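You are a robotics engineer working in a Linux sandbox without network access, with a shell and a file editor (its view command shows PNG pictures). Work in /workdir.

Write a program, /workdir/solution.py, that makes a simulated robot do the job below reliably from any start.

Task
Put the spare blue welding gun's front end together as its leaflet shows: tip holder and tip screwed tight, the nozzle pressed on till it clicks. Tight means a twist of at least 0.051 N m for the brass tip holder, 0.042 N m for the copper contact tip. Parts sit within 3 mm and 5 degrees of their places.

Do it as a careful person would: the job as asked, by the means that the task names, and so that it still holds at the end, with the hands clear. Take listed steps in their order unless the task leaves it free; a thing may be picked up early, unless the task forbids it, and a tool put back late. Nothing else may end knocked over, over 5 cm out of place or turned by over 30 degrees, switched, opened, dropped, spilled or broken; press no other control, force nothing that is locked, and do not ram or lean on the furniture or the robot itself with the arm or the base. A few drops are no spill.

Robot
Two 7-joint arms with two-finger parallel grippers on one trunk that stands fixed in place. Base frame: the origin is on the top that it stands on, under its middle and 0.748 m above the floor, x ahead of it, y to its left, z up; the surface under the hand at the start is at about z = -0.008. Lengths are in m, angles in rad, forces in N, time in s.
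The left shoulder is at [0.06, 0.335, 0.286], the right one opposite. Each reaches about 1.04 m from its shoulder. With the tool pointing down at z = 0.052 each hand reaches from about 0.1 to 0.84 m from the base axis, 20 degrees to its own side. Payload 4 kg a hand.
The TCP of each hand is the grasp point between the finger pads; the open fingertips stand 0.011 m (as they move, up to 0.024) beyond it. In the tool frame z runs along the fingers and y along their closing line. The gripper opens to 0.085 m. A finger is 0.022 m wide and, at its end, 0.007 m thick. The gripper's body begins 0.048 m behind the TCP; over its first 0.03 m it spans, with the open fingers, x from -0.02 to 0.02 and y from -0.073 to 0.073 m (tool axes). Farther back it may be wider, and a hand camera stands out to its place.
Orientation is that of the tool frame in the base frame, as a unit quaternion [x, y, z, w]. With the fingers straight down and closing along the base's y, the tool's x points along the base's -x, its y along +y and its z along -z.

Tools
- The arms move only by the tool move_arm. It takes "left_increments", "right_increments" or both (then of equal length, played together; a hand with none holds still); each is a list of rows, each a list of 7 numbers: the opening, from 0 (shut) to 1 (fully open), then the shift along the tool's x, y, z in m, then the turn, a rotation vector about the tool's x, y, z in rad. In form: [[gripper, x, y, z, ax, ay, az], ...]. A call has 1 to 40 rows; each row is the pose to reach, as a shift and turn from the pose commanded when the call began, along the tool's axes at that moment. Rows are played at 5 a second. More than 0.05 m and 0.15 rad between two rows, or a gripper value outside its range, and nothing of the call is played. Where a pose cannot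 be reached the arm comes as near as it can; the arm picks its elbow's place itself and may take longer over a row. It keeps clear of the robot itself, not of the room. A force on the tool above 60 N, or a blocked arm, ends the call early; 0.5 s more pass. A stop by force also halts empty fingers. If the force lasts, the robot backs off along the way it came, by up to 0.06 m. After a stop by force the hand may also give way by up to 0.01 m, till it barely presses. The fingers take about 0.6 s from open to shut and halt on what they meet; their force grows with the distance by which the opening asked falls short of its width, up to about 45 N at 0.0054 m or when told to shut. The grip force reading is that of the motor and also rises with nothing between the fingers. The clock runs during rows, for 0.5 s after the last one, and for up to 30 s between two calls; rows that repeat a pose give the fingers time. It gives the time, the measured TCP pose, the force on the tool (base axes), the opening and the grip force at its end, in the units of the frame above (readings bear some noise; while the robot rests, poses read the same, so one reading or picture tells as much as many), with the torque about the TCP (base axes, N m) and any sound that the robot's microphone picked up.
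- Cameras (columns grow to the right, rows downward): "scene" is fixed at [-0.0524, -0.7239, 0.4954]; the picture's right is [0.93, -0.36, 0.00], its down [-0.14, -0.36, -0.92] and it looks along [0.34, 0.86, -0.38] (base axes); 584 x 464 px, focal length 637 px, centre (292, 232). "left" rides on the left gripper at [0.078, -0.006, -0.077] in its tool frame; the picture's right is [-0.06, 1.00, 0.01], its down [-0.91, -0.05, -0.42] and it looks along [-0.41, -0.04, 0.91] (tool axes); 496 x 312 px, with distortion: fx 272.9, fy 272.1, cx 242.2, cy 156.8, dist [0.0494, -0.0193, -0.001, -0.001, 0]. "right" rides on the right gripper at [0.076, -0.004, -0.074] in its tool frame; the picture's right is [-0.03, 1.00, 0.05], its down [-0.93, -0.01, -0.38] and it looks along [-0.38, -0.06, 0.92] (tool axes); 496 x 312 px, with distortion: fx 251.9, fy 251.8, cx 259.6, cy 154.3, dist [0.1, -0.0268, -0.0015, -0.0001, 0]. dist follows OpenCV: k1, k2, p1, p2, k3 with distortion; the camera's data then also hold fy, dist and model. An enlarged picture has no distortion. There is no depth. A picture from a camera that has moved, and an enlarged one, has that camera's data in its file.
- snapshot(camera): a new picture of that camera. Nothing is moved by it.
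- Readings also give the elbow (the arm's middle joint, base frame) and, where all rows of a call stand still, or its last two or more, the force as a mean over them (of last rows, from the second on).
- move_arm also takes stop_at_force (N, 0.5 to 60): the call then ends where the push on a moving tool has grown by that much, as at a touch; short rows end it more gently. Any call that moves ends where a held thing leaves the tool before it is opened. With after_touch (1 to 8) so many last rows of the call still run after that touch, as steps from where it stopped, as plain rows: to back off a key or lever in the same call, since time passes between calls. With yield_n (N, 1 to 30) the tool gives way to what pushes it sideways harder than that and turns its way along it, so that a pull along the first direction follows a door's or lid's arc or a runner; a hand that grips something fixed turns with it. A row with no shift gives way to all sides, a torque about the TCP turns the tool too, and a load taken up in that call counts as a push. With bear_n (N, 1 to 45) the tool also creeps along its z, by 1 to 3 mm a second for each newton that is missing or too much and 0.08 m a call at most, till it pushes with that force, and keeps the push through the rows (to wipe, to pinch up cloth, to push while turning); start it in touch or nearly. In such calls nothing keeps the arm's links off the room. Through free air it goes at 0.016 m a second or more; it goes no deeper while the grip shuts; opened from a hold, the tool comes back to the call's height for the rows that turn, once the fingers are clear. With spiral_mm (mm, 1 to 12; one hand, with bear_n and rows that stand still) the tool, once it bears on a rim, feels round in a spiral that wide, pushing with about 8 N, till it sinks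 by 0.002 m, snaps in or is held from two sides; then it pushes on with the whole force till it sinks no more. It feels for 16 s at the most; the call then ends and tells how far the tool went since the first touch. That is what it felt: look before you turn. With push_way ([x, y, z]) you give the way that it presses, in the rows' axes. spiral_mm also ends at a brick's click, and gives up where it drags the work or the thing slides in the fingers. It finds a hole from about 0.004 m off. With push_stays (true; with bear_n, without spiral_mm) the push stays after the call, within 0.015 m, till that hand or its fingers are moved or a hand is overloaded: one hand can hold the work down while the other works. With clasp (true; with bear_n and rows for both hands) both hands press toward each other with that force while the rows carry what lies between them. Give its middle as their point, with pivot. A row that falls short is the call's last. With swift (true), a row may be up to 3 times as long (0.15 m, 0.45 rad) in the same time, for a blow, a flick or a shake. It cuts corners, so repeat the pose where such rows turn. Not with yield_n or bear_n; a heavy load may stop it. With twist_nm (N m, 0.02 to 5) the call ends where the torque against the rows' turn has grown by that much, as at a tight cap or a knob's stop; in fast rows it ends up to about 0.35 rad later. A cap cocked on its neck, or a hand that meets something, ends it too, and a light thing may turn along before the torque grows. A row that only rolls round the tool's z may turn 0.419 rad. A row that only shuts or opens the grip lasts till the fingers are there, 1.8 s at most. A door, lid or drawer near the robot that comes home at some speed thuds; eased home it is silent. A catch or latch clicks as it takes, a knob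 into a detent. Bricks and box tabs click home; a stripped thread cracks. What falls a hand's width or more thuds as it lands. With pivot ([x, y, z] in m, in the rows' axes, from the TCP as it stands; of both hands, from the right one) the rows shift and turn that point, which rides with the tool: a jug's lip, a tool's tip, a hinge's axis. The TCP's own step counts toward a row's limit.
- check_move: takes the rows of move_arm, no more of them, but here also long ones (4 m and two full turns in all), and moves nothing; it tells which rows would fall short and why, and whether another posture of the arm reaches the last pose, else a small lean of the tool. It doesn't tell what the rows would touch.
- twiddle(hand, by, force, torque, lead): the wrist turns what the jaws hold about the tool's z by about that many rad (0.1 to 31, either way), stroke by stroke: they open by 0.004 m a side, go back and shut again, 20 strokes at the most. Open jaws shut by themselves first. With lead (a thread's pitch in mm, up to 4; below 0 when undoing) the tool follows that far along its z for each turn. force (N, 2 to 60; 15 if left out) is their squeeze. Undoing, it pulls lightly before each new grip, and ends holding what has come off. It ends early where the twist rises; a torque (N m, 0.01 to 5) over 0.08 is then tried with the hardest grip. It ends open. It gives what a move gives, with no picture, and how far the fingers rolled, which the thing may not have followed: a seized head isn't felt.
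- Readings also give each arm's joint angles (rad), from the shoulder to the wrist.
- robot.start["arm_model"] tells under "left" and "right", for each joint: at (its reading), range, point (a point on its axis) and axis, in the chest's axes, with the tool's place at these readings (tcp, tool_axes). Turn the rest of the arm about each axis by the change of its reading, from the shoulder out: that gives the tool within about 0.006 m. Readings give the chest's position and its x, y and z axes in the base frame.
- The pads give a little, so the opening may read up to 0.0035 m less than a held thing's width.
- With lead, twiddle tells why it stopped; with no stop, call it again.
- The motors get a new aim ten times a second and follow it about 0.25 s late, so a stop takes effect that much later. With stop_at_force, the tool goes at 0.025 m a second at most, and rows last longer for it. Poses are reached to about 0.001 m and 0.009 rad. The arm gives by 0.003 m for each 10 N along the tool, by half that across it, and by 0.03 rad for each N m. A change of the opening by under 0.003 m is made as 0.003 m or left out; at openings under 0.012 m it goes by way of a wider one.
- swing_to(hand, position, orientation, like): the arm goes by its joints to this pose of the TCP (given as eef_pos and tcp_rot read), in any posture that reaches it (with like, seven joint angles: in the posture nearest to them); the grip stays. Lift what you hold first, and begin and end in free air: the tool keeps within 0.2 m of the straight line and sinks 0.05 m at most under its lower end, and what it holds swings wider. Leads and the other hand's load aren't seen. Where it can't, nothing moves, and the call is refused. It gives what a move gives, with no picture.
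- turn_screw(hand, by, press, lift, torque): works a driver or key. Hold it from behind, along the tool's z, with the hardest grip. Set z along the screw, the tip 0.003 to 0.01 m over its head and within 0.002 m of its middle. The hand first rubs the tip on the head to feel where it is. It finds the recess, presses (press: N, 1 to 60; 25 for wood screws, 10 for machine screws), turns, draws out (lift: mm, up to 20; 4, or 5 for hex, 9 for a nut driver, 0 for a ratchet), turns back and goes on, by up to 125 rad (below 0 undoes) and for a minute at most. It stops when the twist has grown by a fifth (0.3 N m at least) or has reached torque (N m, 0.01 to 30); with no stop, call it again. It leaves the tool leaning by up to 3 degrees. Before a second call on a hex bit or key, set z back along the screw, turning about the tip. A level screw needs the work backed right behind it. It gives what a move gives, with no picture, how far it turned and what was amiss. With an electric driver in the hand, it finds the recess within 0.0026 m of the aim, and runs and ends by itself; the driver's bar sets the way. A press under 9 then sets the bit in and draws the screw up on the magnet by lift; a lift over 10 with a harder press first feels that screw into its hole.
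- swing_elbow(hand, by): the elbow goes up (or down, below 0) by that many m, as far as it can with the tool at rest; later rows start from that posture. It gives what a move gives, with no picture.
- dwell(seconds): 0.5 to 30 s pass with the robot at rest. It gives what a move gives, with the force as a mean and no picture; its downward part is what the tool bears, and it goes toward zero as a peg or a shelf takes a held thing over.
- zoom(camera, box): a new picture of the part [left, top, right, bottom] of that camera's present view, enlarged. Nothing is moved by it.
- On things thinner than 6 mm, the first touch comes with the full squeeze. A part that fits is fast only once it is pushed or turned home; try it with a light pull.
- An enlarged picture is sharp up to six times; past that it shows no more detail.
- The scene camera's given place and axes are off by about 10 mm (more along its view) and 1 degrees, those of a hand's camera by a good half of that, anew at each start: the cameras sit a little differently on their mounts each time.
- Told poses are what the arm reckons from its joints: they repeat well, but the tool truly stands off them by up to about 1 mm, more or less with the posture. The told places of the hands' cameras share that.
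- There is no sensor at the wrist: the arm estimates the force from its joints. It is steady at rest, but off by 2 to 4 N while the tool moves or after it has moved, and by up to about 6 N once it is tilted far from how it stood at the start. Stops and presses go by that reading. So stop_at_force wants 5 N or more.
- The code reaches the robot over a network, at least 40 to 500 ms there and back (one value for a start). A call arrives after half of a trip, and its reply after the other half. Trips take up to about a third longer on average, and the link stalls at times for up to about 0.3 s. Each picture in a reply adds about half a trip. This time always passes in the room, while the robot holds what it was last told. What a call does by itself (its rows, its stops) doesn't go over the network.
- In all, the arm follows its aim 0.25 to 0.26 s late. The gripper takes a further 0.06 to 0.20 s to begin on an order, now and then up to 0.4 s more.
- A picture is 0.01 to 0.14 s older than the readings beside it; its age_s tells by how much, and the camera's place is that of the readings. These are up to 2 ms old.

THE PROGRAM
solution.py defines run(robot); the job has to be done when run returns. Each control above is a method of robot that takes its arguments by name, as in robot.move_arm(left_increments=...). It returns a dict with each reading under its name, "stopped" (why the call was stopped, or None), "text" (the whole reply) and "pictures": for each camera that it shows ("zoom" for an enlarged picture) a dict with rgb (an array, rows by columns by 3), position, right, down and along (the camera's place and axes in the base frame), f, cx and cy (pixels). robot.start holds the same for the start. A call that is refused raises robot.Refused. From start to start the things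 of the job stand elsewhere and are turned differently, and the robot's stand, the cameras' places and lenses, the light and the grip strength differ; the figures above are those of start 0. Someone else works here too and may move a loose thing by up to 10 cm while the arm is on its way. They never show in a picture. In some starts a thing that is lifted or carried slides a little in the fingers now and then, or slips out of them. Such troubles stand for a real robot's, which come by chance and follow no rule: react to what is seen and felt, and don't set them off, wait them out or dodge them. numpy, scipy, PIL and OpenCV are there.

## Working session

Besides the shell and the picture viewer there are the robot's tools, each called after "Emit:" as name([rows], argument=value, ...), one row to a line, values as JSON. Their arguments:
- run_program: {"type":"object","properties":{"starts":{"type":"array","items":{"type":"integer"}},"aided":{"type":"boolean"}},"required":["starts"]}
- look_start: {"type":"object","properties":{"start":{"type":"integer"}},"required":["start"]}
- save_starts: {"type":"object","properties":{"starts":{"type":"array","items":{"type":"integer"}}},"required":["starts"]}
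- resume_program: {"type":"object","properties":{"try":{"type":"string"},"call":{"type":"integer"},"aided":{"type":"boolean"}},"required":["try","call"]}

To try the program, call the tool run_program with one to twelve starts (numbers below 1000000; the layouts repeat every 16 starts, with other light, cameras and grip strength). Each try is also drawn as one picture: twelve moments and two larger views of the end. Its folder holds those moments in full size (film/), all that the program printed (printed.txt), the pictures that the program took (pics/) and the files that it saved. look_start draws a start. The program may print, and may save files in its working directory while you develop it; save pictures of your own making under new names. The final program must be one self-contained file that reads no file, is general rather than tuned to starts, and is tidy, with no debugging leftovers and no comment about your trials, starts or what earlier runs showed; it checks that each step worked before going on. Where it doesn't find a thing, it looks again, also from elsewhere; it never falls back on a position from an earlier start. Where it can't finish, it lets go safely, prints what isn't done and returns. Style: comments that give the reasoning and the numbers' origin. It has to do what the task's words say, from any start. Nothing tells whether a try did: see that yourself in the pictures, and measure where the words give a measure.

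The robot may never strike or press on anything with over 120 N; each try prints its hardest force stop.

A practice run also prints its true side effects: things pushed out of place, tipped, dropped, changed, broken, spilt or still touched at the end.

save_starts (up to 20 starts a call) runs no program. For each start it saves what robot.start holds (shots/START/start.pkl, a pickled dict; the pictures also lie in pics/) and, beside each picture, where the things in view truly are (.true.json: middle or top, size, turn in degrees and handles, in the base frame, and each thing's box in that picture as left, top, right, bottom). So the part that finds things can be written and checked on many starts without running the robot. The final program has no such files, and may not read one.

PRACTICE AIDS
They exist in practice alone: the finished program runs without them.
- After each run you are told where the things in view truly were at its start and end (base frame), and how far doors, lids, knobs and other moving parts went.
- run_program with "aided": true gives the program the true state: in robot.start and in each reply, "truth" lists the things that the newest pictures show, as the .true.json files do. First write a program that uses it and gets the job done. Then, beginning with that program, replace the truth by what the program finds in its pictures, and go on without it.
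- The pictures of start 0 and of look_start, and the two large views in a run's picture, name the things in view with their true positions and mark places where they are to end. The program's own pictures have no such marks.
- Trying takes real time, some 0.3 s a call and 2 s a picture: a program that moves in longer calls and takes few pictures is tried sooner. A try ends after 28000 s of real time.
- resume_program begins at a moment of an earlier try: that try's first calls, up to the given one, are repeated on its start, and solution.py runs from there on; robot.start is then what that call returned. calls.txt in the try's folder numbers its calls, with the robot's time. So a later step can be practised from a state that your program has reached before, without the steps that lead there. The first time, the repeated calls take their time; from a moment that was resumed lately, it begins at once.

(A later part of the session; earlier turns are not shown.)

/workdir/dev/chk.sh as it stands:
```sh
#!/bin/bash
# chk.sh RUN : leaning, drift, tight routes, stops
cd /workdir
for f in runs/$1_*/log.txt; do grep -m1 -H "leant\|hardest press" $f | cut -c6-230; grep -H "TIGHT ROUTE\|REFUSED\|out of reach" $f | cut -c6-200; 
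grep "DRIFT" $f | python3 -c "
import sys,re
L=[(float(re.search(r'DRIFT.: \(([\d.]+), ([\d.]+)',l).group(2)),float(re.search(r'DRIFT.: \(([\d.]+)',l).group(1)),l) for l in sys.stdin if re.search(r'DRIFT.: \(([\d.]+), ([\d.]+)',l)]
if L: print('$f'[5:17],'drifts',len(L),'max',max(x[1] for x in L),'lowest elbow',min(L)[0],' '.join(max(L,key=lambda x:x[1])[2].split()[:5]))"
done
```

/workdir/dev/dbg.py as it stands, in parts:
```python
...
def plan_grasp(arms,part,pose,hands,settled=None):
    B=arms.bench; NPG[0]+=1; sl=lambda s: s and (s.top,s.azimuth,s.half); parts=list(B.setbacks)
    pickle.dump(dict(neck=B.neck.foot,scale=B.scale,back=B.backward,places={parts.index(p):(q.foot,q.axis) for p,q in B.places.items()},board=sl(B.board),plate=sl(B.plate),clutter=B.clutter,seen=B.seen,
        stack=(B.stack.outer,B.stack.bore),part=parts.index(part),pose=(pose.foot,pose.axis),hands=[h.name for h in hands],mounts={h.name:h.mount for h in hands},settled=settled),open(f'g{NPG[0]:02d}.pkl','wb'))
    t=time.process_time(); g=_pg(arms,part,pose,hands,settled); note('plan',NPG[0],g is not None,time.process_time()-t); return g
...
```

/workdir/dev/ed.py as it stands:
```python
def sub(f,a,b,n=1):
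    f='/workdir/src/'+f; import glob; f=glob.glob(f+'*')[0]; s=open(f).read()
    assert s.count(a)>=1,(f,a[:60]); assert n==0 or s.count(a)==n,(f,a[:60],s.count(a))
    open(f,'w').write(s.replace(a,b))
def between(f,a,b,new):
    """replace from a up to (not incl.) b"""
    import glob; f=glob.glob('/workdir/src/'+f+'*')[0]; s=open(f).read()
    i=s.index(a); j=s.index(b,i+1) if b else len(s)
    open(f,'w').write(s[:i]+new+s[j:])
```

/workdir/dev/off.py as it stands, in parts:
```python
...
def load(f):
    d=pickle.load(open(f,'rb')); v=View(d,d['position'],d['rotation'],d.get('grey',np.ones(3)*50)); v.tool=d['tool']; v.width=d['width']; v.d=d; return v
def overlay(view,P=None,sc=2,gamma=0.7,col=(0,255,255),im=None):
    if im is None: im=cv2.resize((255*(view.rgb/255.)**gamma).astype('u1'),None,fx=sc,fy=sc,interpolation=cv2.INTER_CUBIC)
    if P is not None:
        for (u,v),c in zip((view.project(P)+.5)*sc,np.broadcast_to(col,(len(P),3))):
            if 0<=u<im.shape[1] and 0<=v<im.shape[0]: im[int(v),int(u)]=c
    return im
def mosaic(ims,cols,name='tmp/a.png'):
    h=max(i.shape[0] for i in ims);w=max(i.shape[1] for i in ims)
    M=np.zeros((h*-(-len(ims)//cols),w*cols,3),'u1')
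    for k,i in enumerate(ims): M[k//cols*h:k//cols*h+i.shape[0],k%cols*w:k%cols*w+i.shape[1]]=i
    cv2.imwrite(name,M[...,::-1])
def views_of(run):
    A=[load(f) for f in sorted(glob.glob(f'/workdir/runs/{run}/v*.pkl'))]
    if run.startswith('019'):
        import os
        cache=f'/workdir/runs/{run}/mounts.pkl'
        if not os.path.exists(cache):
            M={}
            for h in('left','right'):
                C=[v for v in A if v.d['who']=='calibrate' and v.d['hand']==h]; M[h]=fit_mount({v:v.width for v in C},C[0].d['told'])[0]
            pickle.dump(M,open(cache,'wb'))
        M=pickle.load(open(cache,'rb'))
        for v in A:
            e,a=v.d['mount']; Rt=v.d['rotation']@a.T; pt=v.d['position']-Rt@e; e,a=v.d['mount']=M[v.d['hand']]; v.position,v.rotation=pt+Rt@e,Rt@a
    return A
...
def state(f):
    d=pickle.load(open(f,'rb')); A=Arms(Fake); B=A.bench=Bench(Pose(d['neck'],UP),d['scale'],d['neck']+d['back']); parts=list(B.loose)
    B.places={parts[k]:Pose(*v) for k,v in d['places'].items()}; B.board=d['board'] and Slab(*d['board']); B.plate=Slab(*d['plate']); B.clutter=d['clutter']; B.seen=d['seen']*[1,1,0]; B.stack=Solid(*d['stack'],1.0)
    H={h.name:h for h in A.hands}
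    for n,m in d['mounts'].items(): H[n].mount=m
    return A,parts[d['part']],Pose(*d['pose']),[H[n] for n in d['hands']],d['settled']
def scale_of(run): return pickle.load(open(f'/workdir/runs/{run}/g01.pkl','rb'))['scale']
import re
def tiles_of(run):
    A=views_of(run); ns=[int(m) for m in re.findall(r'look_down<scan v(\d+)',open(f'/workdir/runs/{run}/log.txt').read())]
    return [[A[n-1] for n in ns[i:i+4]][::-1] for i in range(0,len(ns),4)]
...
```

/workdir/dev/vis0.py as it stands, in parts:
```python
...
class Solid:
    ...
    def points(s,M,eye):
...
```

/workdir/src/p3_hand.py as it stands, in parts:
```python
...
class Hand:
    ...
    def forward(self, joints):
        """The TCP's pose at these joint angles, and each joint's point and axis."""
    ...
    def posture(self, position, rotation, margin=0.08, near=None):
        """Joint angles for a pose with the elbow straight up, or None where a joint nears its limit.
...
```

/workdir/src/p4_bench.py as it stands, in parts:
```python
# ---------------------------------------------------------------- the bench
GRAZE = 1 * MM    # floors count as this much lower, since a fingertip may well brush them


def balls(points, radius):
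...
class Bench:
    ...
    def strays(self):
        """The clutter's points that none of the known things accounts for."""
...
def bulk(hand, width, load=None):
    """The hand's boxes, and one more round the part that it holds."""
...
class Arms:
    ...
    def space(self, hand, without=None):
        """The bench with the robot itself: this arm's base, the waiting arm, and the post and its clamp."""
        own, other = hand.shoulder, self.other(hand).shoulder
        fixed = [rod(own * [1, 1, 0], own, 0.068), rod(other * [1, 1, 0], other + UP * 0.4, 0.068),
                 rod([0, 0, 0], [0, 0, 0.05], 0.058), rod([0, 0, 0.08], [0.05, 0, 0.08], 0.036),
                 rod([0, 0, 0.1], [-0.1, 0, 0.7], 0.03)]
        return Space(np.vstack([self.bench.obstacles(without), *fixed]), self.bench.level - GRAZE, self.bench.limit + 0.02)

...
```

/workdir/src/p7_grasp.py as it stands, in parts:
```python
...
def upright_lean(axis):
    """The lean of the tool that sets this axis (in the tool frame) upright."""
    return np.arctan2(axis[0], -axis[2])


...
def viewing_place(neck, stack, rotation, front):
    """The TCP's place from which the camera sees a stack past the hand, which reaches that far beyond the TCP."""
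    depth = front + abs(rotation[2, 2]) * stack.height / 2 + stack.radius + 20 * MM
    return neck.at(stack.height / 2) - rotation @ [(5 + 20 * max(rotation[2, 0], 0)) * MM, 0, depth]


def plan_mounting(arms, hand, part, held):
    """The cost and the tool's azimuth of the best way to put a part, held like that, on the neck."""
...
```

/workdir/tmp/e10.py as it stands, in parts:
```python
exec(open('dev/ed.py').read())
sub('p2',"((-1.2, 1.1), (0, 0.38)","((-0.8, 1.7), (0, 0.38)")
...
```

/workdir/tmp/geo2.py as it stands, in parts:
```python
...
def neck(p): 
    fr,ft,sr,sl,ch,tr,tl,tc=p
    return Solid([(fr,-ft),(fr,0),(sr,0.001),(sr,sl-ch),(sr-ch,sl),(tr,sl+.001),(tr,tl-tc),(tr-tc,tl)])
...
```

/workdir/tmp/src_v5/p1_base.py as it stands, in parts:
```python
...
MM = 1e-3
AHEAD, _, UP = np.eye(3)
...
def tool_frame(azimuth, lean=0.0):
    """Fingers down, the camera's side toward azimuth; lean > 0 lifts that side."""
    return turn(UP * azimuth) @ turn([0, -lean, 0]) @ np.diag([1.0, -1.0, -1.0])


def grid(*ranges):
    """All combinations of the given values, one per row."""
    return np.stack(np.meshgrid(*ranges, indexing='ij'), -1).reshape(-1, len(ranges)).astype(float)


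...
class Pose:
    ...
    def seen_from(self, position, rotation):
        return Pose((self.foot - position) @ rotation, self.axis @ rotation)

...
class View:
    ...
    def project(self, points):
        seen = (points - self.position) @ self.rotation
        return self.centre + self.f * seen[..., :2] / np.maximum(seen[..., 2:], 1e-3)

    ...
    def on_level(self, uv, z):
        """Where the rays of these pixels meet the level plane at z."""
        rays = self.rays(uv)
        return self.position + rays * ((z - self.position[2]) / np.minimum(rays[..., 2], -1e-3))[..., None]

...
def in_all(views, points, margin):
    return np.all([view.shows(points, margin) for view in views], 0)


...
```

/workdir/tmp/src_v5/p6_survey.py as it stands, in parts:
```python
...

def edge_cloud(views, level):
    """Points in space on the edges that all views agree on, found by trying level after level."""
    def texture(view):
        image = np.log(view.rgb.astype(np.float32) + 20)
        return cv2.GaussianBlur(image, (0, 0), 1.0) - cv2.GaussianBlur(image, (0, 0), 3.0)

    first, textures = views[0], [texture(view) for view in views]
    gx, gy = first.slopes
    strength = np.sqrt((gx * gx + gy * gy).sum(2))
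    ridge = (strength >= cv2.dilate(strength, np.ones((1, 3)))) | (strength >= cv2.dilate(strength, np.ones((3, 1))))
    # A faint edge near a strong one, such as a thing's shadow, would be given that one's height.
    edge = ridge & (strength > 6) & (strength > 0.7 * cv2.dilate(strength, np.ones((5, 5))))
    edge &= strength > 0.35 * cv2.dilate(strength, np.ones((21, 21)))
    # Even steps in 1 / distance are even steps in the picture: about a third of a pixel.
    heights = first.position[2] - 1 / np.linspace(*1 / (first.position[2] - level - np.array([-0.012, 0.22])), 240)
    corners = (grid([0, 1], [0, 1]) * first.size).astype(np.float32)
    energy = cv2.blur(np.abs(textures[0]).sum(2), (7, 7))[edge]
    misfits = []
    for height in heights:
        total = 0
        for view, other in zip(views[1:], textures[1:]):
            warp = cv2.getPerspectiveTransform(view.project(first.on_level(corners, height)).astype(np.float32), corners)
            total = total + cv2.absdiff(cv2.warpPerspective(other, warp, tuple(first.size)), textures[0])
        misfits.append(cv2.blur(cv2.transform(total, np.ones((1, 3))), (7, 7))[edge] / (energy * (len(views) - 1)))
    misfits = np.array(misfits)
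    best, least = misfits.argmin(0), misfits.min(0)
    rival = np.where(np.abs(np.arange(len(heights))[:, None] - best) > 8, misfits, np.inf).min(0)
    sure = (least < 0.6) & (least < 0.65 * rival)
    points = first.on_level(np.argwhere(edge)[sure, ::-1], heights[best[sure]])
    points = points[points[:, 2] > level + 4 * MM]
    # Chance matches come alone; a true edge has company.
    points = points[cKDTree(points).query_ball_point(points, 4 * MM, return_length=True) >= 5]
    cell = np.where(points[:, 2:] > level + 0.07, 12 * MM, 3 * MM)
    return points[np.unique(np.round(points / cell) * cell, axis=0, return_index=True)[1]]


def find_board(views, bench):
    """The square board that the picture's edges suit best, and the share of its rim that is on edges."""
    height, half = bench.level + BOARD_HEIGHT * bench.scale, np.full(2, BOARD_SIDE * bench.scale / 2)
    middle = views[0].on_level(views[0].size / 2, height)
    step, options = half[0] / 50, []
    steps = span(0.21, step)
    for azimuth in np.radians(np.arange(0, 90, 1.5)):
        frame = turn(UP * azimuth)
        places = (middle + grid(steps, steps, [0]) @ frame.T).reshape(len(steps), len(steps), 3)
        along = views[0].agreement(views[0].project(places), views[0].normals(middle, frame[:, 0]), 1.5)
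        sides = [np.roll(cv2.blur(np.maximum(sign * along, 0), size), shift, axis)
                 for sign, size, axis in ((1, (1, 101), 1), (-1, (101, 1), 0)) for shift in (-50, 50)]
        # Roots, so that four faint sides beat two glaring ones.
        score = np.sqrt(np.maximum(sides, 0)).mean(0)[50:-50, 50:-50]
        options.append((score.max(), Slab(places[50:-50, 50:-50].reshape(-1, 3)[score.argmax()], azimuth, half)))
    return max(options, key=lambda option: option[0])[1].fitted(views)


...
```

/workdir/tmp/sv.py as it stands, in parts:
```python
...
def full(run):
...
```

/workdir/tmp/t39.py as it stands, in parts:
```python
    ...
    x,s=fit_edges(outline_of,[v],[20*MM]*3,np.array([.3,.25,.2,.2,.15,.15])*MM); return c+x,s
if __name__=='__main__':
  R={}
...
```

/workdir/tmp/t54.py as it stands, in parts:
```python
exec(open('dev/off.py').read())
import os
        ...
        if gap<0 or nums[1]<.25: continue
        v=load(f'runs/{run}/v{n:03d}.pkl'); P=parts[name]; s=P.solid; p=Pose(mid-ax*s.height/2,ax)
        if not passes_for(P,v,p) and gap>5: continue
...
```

```bash
cd /workdir && grep -B22 "fell short" runs/032_start100/log.txt | grep "# plan\|# grasp" | cut -c1-200; grep -A12 "fell short" runs/032_start100/log.txt | cut -c1-130; grep -n "blocked" -r runs/032_start100/*.txt | cut -c1-100; cat > tmp/t55.py <<'EOF'
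exec(open('dev/off.py').read())
def bigmap(A,hand,extra=[],S=900):
    B=A.bench; im=np.full((760,1300,3),255,'u1'); px=lambda p:(int(750-p[1]*S),int(680-p[0]*S))
    for p in B.seen: cv2.circle(im,px(p),1,(200,200,200),-1)
    sp=A.space(hand); o=np.argsort(sp.points[:,2])
    for p,r in zip(sp.points[o],sp.radii[o]):
        c=cv2.applyColorMap(np.uint8([[np.clip((p[2]-B.level)/.25,0,1)**.5*255]]),cv2.COLORMAP_JET)[0,0,::-1].tolist()
        cv2.circle(im,px(p),max(int(r*S),1),c,1 if r>.005 else -1)
    for L in extra:
        for a,b in zip(L,L[1:]): cv2.line(im,px(a),px(b),(0,0,0),2); cv2.putText(im,'%d'%(b[2]*1e3),px(b),0,.4,(255,0,255))
    return im
if __name__=='__main__':
    A,part,pose,H,st=state(sys.argv[1]); g=plan_grasp(A,part,pose,H,st); h=g.hand; held=g.pose.seen_from(g.position,g.rotation); del A.bench.places[part]
    c,az=plan_mounting(A,h,part,held); R=tool_frame(az,upright_lean(held.axis)); p=viewing_place(A.bench.neck,A.bench.stack,R,bulk(h,0,(part,held))[-1,4]); j=h.posture(p,R); print(c,az,p,j)
    P=h.forward(j)[2]; print(P)
    mosaic([bigmap(A,h,[list(P[1:])+[p]])],1)
EOF
```

```text
  # grasp tip holder left cost 1.7849 room 0.9346 w 0.0126 0.0267 az -2.9404 lean -0.1396 mid [-3.719   0.     20.0268] True
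  # plan 12 True 1.7317
  # TROUBLE tip holder the arm fell short of its goal
305 593.5 move_ l travel<set_down  [247.6, 119.1, 320.3] F [-1.4, 3.1, 1.8] w 12.8  {'the left forearm leant on something, up to 8
306 597.3 swing l travel<set_down  [186.8, 108.0, 265.4] F [-1.5, 2.9, -0.4] w 12.8  {'hardest press of base, trunk or arm so far'
307 601.2 swing l travel<set_down  [204.4, 57.7, 250.3] F [-0.4, 2.5, -0.1] w 12.8  {'hardest press of base, trunk or arm so far':
308 605.1 swing l travel<set_down  [181.4, -86.4, 319.5] F [1.9, 1.4, -0.5] w 12.8  {'hardest press of base, trunk or arm so far':
309 608.2 move_ l travel<set_down  [181.5, -85.8, 49.8] F [2.9, 0.4, -0.1] w 12.5  {'hardest press of base, trunk or arm so far': 
310 610.8 move_ l lower<set_down {'stop_at_force': 10.0} [181.5, -86.5, 24.2] F [3.0, -0.5, 2.4] w 12.5  {'hardest press of base, 
311 613.1 move_ l release<set_down  [181.5, -86.5, 24.3] F [2.5, -0.4, 0.7] w 22.0  {'hardest press of base, trunk or arm so far':
312 615.0 move_ l release<set_down  [181.8, -86.7, 66.9] F [0.5, 1.1, -0.1] w 22.0  {'hardest press of base, trunk or arm so far':
  # grasp tip holder left cost 3.4684 room 0.9069 w 0.0126 0.0267 az -1.287 lean -0.1396 mid [-3.7191  0.     20.0159] False
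  # plan 13 True 1.797
313 618.6 move_ l travel<pick_up  [181.8, -86.5, 66.6] F [0.7, 1.0, 0.1] w 27.3  {'hardest press of base, trunk or arm so far': '6
314 619.7 swing l travel<pick_up  [184.0, -93.1, 75.1] F [0.4, 1.0, 0.3] w 27.3  {'hardest press of base, trunk or arm so far': '6
runs/032_start100/log.txt:382:304 590.5 move_ l travel<put_on_neck  [247.9, 118.4, 119.8] F [-1.6, 2
```

```bash
cd /workdir && python3 -W ignore tmp/t55.py runs/032_start100/g12.pkl
```

```text
0.9868987246245109 4.4505895925855405 [0.2491 0.1211 0.1124] [-0.327   1.2759  0.      2.2547 -1.0228  1.3439 -2.8121]
[[0.0601 0.3302 0.1576]
 [0.0583 0.3353 0.2859]
 [0.247  0.4059 0.347 ]
 [0.4397 0.4645 0.4082]
 [0.3669 0.433  0.2153]
 [0.3289 0.4201 0.1173]
 [0.2858 0.2584 0.1146]]
```

View /workdir/tmp/a.png

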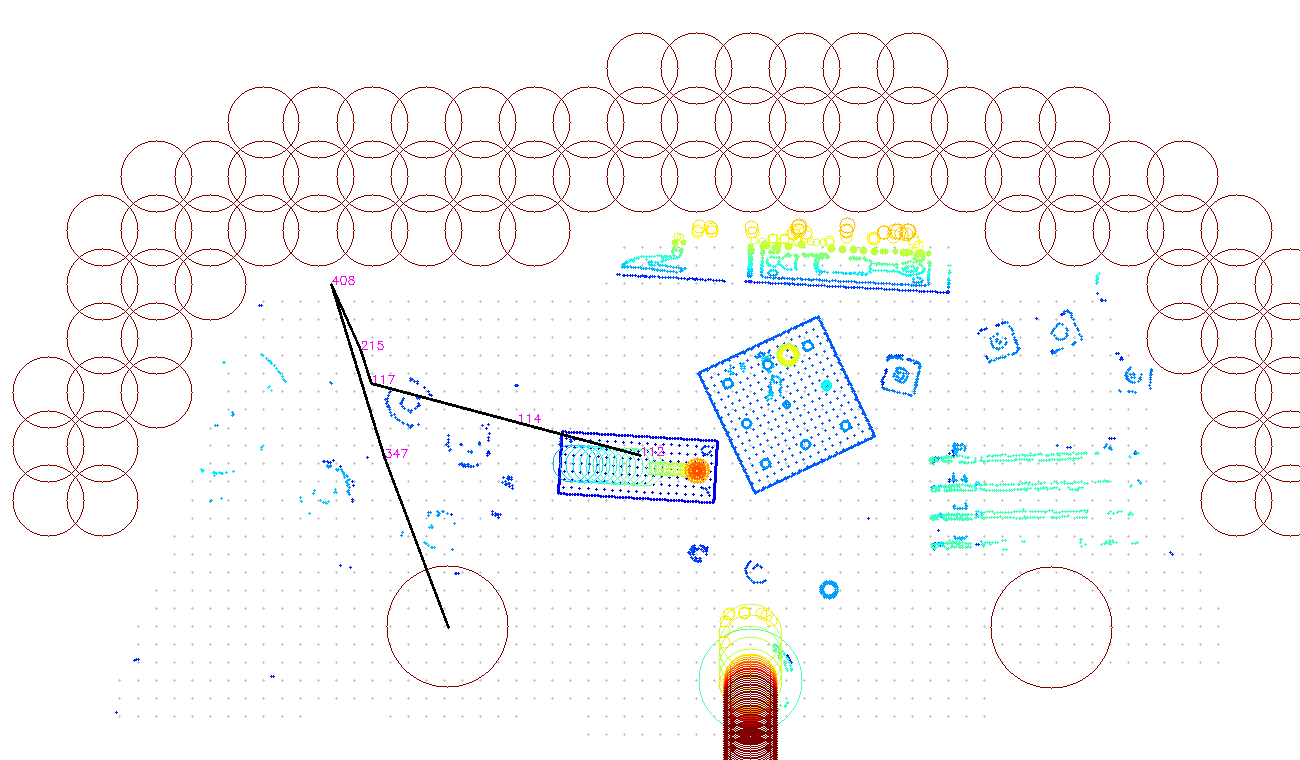

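```bash
cd /workdir
cat > tmp/t56.py <<'EOF'
exec(open('dev/off.py').read())
import os
from multiprocessing import Pool
def one(run):
    fs=sorted(glob.glob(f'runs/{run}/v*.pkl')); T=pickle.load(open(fs[-1],'rb'))['truth']
    if 'grip' not in T: return ''
    g=np.array(T['grip']['centre']); top=g+UP*T['grip']['size'][2]/2; B=state(f'runs/{run}/g01.pkl')[0].bench
    ns=[int(m) for m in re.findall(r'look_down<\w+ v(\d+)',open(f'runs/{run}/log.txt').read())][:28]; out=f'{run} {(g-B.neck.foot)[:2].round(2)}'
    for i in range(0,len(ns),4):
        V=[load(f'runs/{run}/v{n:03d}.pkl') for n in ns[i:i+4]][::-1]
        if in_all(V,g*[1,1,0],4):
            c=edge_cloud(V,B.level); c=c[np.linalg.norm((c-g)[:,:2],axis=1)<.03]
            out+=f' | top{"IN" if in_all(V,top,12) else "out"} n{len(c)} hi{(c[:,2]>top[2]-.02).sum()}'
    return out
print('\n'.join(x for x in Pool(8).map(one,[r for r in sorted(os.listdir('runs')) if r[:3] in('028','029','032')]) if x))
EOF
python3 -W ignore tmp/t56.py
```

```text
028_start65 [0.05 0.43] | topIN n5 hi4
028_start66 [0.03 0.45] | topout n9 hi0
028_start69 [0.   0.45] | topIN n2 hi2
028_start70 [-0.08  0.43] | topIN n0 hi0
028_start71 [0.09 0.41] | topIN n9 hi6
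028_start72 [0.04 0.35] | topIN n8 hi7
028_start73 [0.04 0.42] | topout n3 hi3
028_start76 [0.04 0.43] | topIN n5 hi3
028_start77 [0.1  0.42] | topout n6 hi3
028_start78 [0.05 0.43] | topout n2 hi1
029_start69 [0.   0.45] | topIN n5 hi1
029_start80 [-0.01  0.4 ] | topIN n11 hi2
029_start83 [-0.03  0.39] | topIN n1 hi0
029_start84 [0.08 0.4 ] | topout n3 hi2
029_start87 [0.09 0.41] | topout n3 hi0
029_start88 [0.04 0.35] | topIN n7 hi7
029_start90 [0.01 0.42] | topIN n4 hi4
029_start91 [0.09 0.42] | topout n7 hi6
029_start93 [0.1  0.42] | topIN n7 hi7
029_start95 [0.1  0.42] | topout n6 hi4
032_start100 [0.08 0.4 ] | topIN n3 hi0
032_start101 [0.   0.45] | topIN n2 hi2
032_start104 [0.04 0.35] | topIN n5 hi5
032_start107 [0.09 0.42] | topIN n6 hi4
032_start80 [-0.01  0.4 ] | topIN n13 hi2
032_start96 [-0.01  0.4 ] | topIN n3 hi2
032_start97 [0.05 0.42] | topIN n8 hi3
032_start99 [-0.03  0.39] | topIN n1 hi1
```

```bash
cd /workdir && cat > tmp/t57.py <<'EOF'
exec(open('dev/off.py').read())
import inspect
src=open('src/p6_survey.py').read(); src=src[src.index('def edge_cloud'):src.index('    sure = (least')]+"    return np.argwhere(edge)[:, ::-1],heights[best],least,rival\n"
exec(src.replace('def edge_cloud','def raw'))
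ims=[]
for run in ('032_start100','028_start70','029_start83','032_start99'):
    fs=sorted(glob.glob(f'runs/{run}/v*.pkl')); T=pickle.load(open(fs[-1],'rb'))['truth']
    g=np.array(T['grip']['centre']); top=g+UP*T['grip']['size'][2]/2; B=state(f'runs/{run}/g01.pkl')[0].bench
    ns=[int(m) for m in re.findall(r'look_down<\w+ v(\d+)',open(f'runs/{run}/log.txt').read())][:28]
    for i in range(0,len(ns),4):
        V=[load(f'runs/{run}/v{n:03d}.pkl') for n in ns[i:i+4]][::-1]
        if in_all(V,top,12):
            uv,h,l,r=raw(V,B.level); c=V[0].project(top); m=np.linalg.norm(uv-c,axis=1)<16; good=m&(abs(h-top[2])<.015)
            print(run,V[0].f,m.sum(),good.sum(),'least',np.percentile(l[good],[25,50,75]),'ratio',np.percentile(l[good]/r[good],[25,50,75]),'sure',(good&(l<.6)&(l<.65*r)).sum(),'sd',h[good].std())
            for v in V:
                c=v.project(top); ims.append(cv2.resize(cv2.getRectSubPix(overlay(v,sc=1),(80,80),tuple(map(float,c))),None,fx=2,fy=2))
mosaic(ims,8)
EOF
python3 -W ignore tmp/t57.py
```

```text
032_start100 278.0 41 35 least [0.4997 0.5571 0.6992] ratio [0.7267 0.8222 0.8819] sure 7 sd 0.0054134549784789765
028_start70 280.5 97 52 least [0.5145 0.5834 0.7901] ratio [0.8096 0.8598 0.9308] sure 0 sd 0.004994395398085109
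029_start83 279.6 58 20 least [0.5323 0.6265 0.8566] ratio [0.8081 0.8574 0.9278] sure 0 sd 0.005711234970595469
032_start99 281.4 48 42 least [0.2518 0.271  0.3549] ratio [0.5903 0.6474 0.6977] sure 22 sd 0.003562146585583572
```

View /workdir/tmp/a.png

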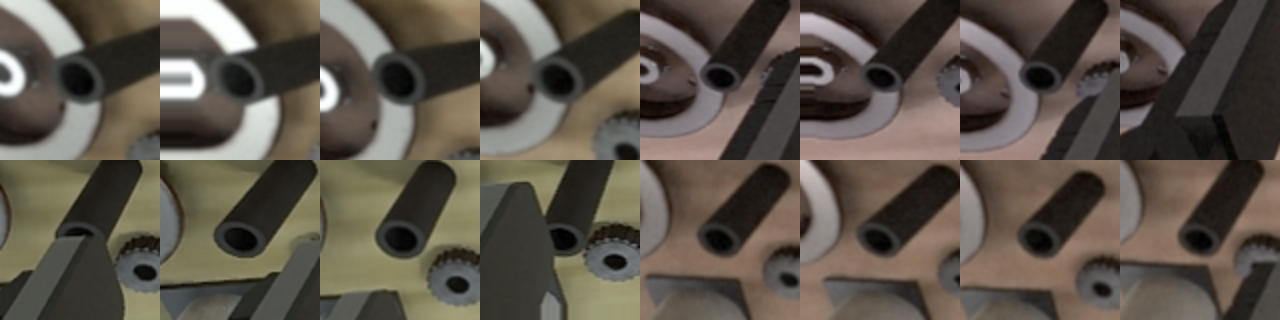

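```bash
cd /workdir && python3 - <<'EOF'
exec(open('dev/ed.py').read())
between('p6','    # Even steps in 1 / distance','def find_board','''    # Even steps in 1 / distance are even steps in the picture; these are a third of a pixel.
    nearness = 1 / (first.position[2] - level + 0.012), 1 / 0.22
    heights = first.position[2] - 1 / np.arange(*nearness, 1 / (3 * first.f * np.linalg.norm(views[1].position - first.position)))
    corners = (grid([0, 1], [0, 1]) * first.size).astype(np.float32)
    energy = cv2.blur(np.abs(textures[0]).sum(2), (7, 7))[edge]
    misfits = []
    for height in heights:
        total = 0
        for view, other in zip(views[1:], textures[1:]):
            warp = cv2.getPerspectiveTransform(view.project(first.on_level(corners, height)).astype(np.float32), corners)
            total = total + cv2.absdiff(cv2.warpPerspective(other, warp, tuple(first.size)), textures[0])
        misfits.append(cv2.blur(cv2.transform(total, np.ones((1, 3))), (7, 7))[edge] / (energy * (len(views) - 1)))
    misfits = np.array(misfits)
    best, least = misfits.argmin(0), misfits.min(0)
    rival = np.where(np.abs(np.arange(len(heights))[:, None] - best) > 8, misfits, np.inf).min(0)
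    # A tall thing stands against another background in each view, so its edges match less well.
    leeway = np.where(heights[best] > level + TALL / 2, 1.25, 1.0)
    sure = (least < 0.6 * leeway) & (least < 0.65 * leeway * rival)
    points = first.on_level(np.argwhere(edge)[:, ::-1], heights[best])
    # Chance matches come alone; a true edge has company within a few pixels and steps.
    marks = np.c_[np.argwhere(edge), best][sure]
    points = points[sure][cKDTree(marks).query_ball_point(marks, 4.5, return_length=True) >= 6]
    points = points[points[:, 2] > level + 4 * MM]
    cell = np.where(points[:, 2:] > level + 0.07, 12 * MM, 3 * MM)
    return points[np.unique(np.round(points / cell) * cell, axis=0, return_index=True)[1]]


''')
sub('p4',"GRAZE = 1 * MM    # floors count as this much lower, since a fingertip may well brush them\n","GRAZE = 1 * MM    # floors count as this much lower, since a fingertip may well brush them\nTALL = 0.12       # the tallest loose things of the kits next door\n")
EOF
cat > tmp/t56.py <<'EOF'
exec(open('dev/off.py').read())
import os
from multiprocessing import Pool
src=open('tmp/src_v5/p6_survey.py').read(); exec(src[src.index('def edge_cloud'):src.index('def find_board')].replace('edge_cloud','old_cloud'))
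def one(run):
    fs=sorted(glob.glob(f'runs/{run}/v*.pkl')); T=pickle.load(open(fs[-1],'rb'))['truth']
    if 'grip' not in T: return ''
    g=np.array(T['grip']['centre']); top=g+UP*T['grip']['size'][2]/2; B=state(f'runs/{run}/g01.pkl')[0].bench
    ns=[int(m) for m in re.findall(r'look_down<\w+ v(\d+)',open(f'runs/{run}/log.txt').read())][:24]; out=f'{run}'; fp=[[0,0],[0,0]]
    C=np.array([t['centre'] for t in T.values() if 'size' in t and 'board' not in t['name']]); S=np.array([t['size'] for t in T.values() if 'size' in t and 'board' not in t['name']])
    for i in range(0,len(ns),4):
        V=[load(f'runs/{run}/v{n:03d}.pkl') for n in ns[i:i+4]][::-1]
        for k,f in enumerate((old_cloud,edge_cloud)):
            B.clutter=c=f(V,B.level); s=B.strays(); s=s[(s[:,0]>.14)&(s[:,0]<B.neck.foot[0]+.14)&(abs(s[:,1]-B.neck.foot[1])<.45)]
            ok=((np.linalg.norm((s[:,None]-C)[...,:2],axis=2)<np.minimum(S[:,:2].max(1)/2,.11)+.01)&(s[:,None,2]<C[:,2]+S[:,2]/2+.012)).any(1)
            fp[k][0]+=int((~ok&(s[:,2]<.05)).sum()); fp[k][1]+=int((~ok&(s[:,2]>=.05)).sum())
        if in_all(V,top,12):
            c=c[np.linalg.norm((c-g)[:,:2],axis=1)<.03]
            out+=f' | n{len(c)} hi{(c[:,2]>top[2]-.02).sum()}'
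    return out+f'  false old {fp[0]} new {fp[1]}'
print('\n'.join(x for x in Pool(8).map(one,[r for r in sorted(os.listdir('runs')) if r[:3] in('028','029','032')]) if x))
EOF
time python3 -W ignore tmp/t56.py
```

```text
028_start65 | n60 hi10  false old [141, 39] new [368, 82]
028_start66  false old [51, 35] new [157, 45]
028_start69 | n56 hi7  false old [398, 0] new [588, 0]
028_start70 | n23 hi9  false old [114, 0] new [208, 10]
028_start71 | n69 hi14  false old [267, 77] new [550, 118]
028_start72 | n38 hi9  false old [54, 2] new [164, 6]
028_start73  false old [58, 0] new [127, 0]
028_start76 | n42 hi6  false old [348, 100] new [724, 137]
028_start77  false old [305, 3] new [528, 1]
028_start78  false old [131, 77] new [342, 112]
029_start69 | n78 hi7  false old [625, 6] new [886, 16]
029_start80 | n45 hi12  false old [229, 24] new [512, 34]
029_start83 | n44 hi2  false old [358, 19] new [609, 41]
029_start84  false old [26, 0] new [67, 0]
029_start87  false old [342, 71] new [777, 115]
029_start88 | n24 hi10  false old [83, 0] new [246, 6]
029_start90 | n42 hi5  false old [254, 17] new [367, 35]
029_start91  false old [181, 0] new [313, 4]
029_start93 | n49 hi13  false old [101, 0] new [239, 4]
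029_start95  false old [67, 25] new [221, 30]
032_start100 | n54 hi6  false old [164, 0] new [386, 1]
032_start101 | n43 hi5  false old [343, 2] new [541, 0]
032_start104 | n31 hi12  false old [22, 8] new [99, 11]
032_start107 | n63 hi9  false old [163, 0] new [414, 0]
032_start80 | n48 hi11  false old [222, 18] new [449, 40]
032_start96 | n38 hi9  false old [225, 12] new [366, 11]
032_start97 | n43 hi8  false old [285, 54] new [467, 96]
032_start99 | n31 hi10  false old [187, 18] new [298, 34]
real	3m20.816s
user	6m34.150s
sys	0m2.504s
```

```bash
cd /workdir && ls && wc -l src/* && cat dev/mk.sh dev/chk.sh dev/lg.sh
```

```text
__pycache__
dev
pics
runs
shots
solution.py
src
start0
tmp
   382 src/p1_base.py
    81 src/p2_kit.py
   256 src/p3_hand.py
   308 src/p4_bench.py
   108 src/p5_gun.py
   228 src/p6_survey.py
   206 src/p7_grasp.py
   346 src/p8_job.py
  1915 total
#!/bin/bash
# mk.sh [script...] : build solution.py from src + dbg + scripts
cd /workdir; cat src/p*.py dev/dbg.py "$@" > solution.py; python3 -m py_compile solution.py
#!/bin/bash
# chk.sh RUN : leaning, drift, tight routes, stops
cd /workdir
for f in runs/$1_*/log.txt; do grep -m1 -H "leant\|hardest press" $f | cut -c6-230; grep -H "TIGHT ROUTE\|REFUSED\|out of reach" $f | cut -c6-200; 
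grep "DRIFT" $f | python3 -c "
import sys,re
L=[(float(re.search(r'DRIFT.: \(([\d.]+), ([\d.]+)',l).group(2)),float(re.search(r'DRIFT.: \(([\d.]+)',l).group(1)),l) for l in sys.stdin if re.search(r'DRIFT.: \(([\d.]+), ([\d.]+)',l)]
if L: print('$f'[5:17],'drifts',len(L),'max',max(x[1] for x in L),'lowest elbow',min(L)[0],' '.join(max(L,key=lambda x:x[1])[2].split()[:5]))"
done
#!/bin/bash
# lg.sh RUN [from to] : condensed log
grep -v "zoom\|views_round\|look_down\|travel<\|calibrate" /workdir/runs/$1*/log.txt -h | sed "s/{'stop_at_force': 10.0}/G/; s/move_ //; s/<fit//; s/<put_on_neck//; s/<drive_home//" | cut -c1-${W:-200} | sed -n "${2:-1},${3:-999}p"
```

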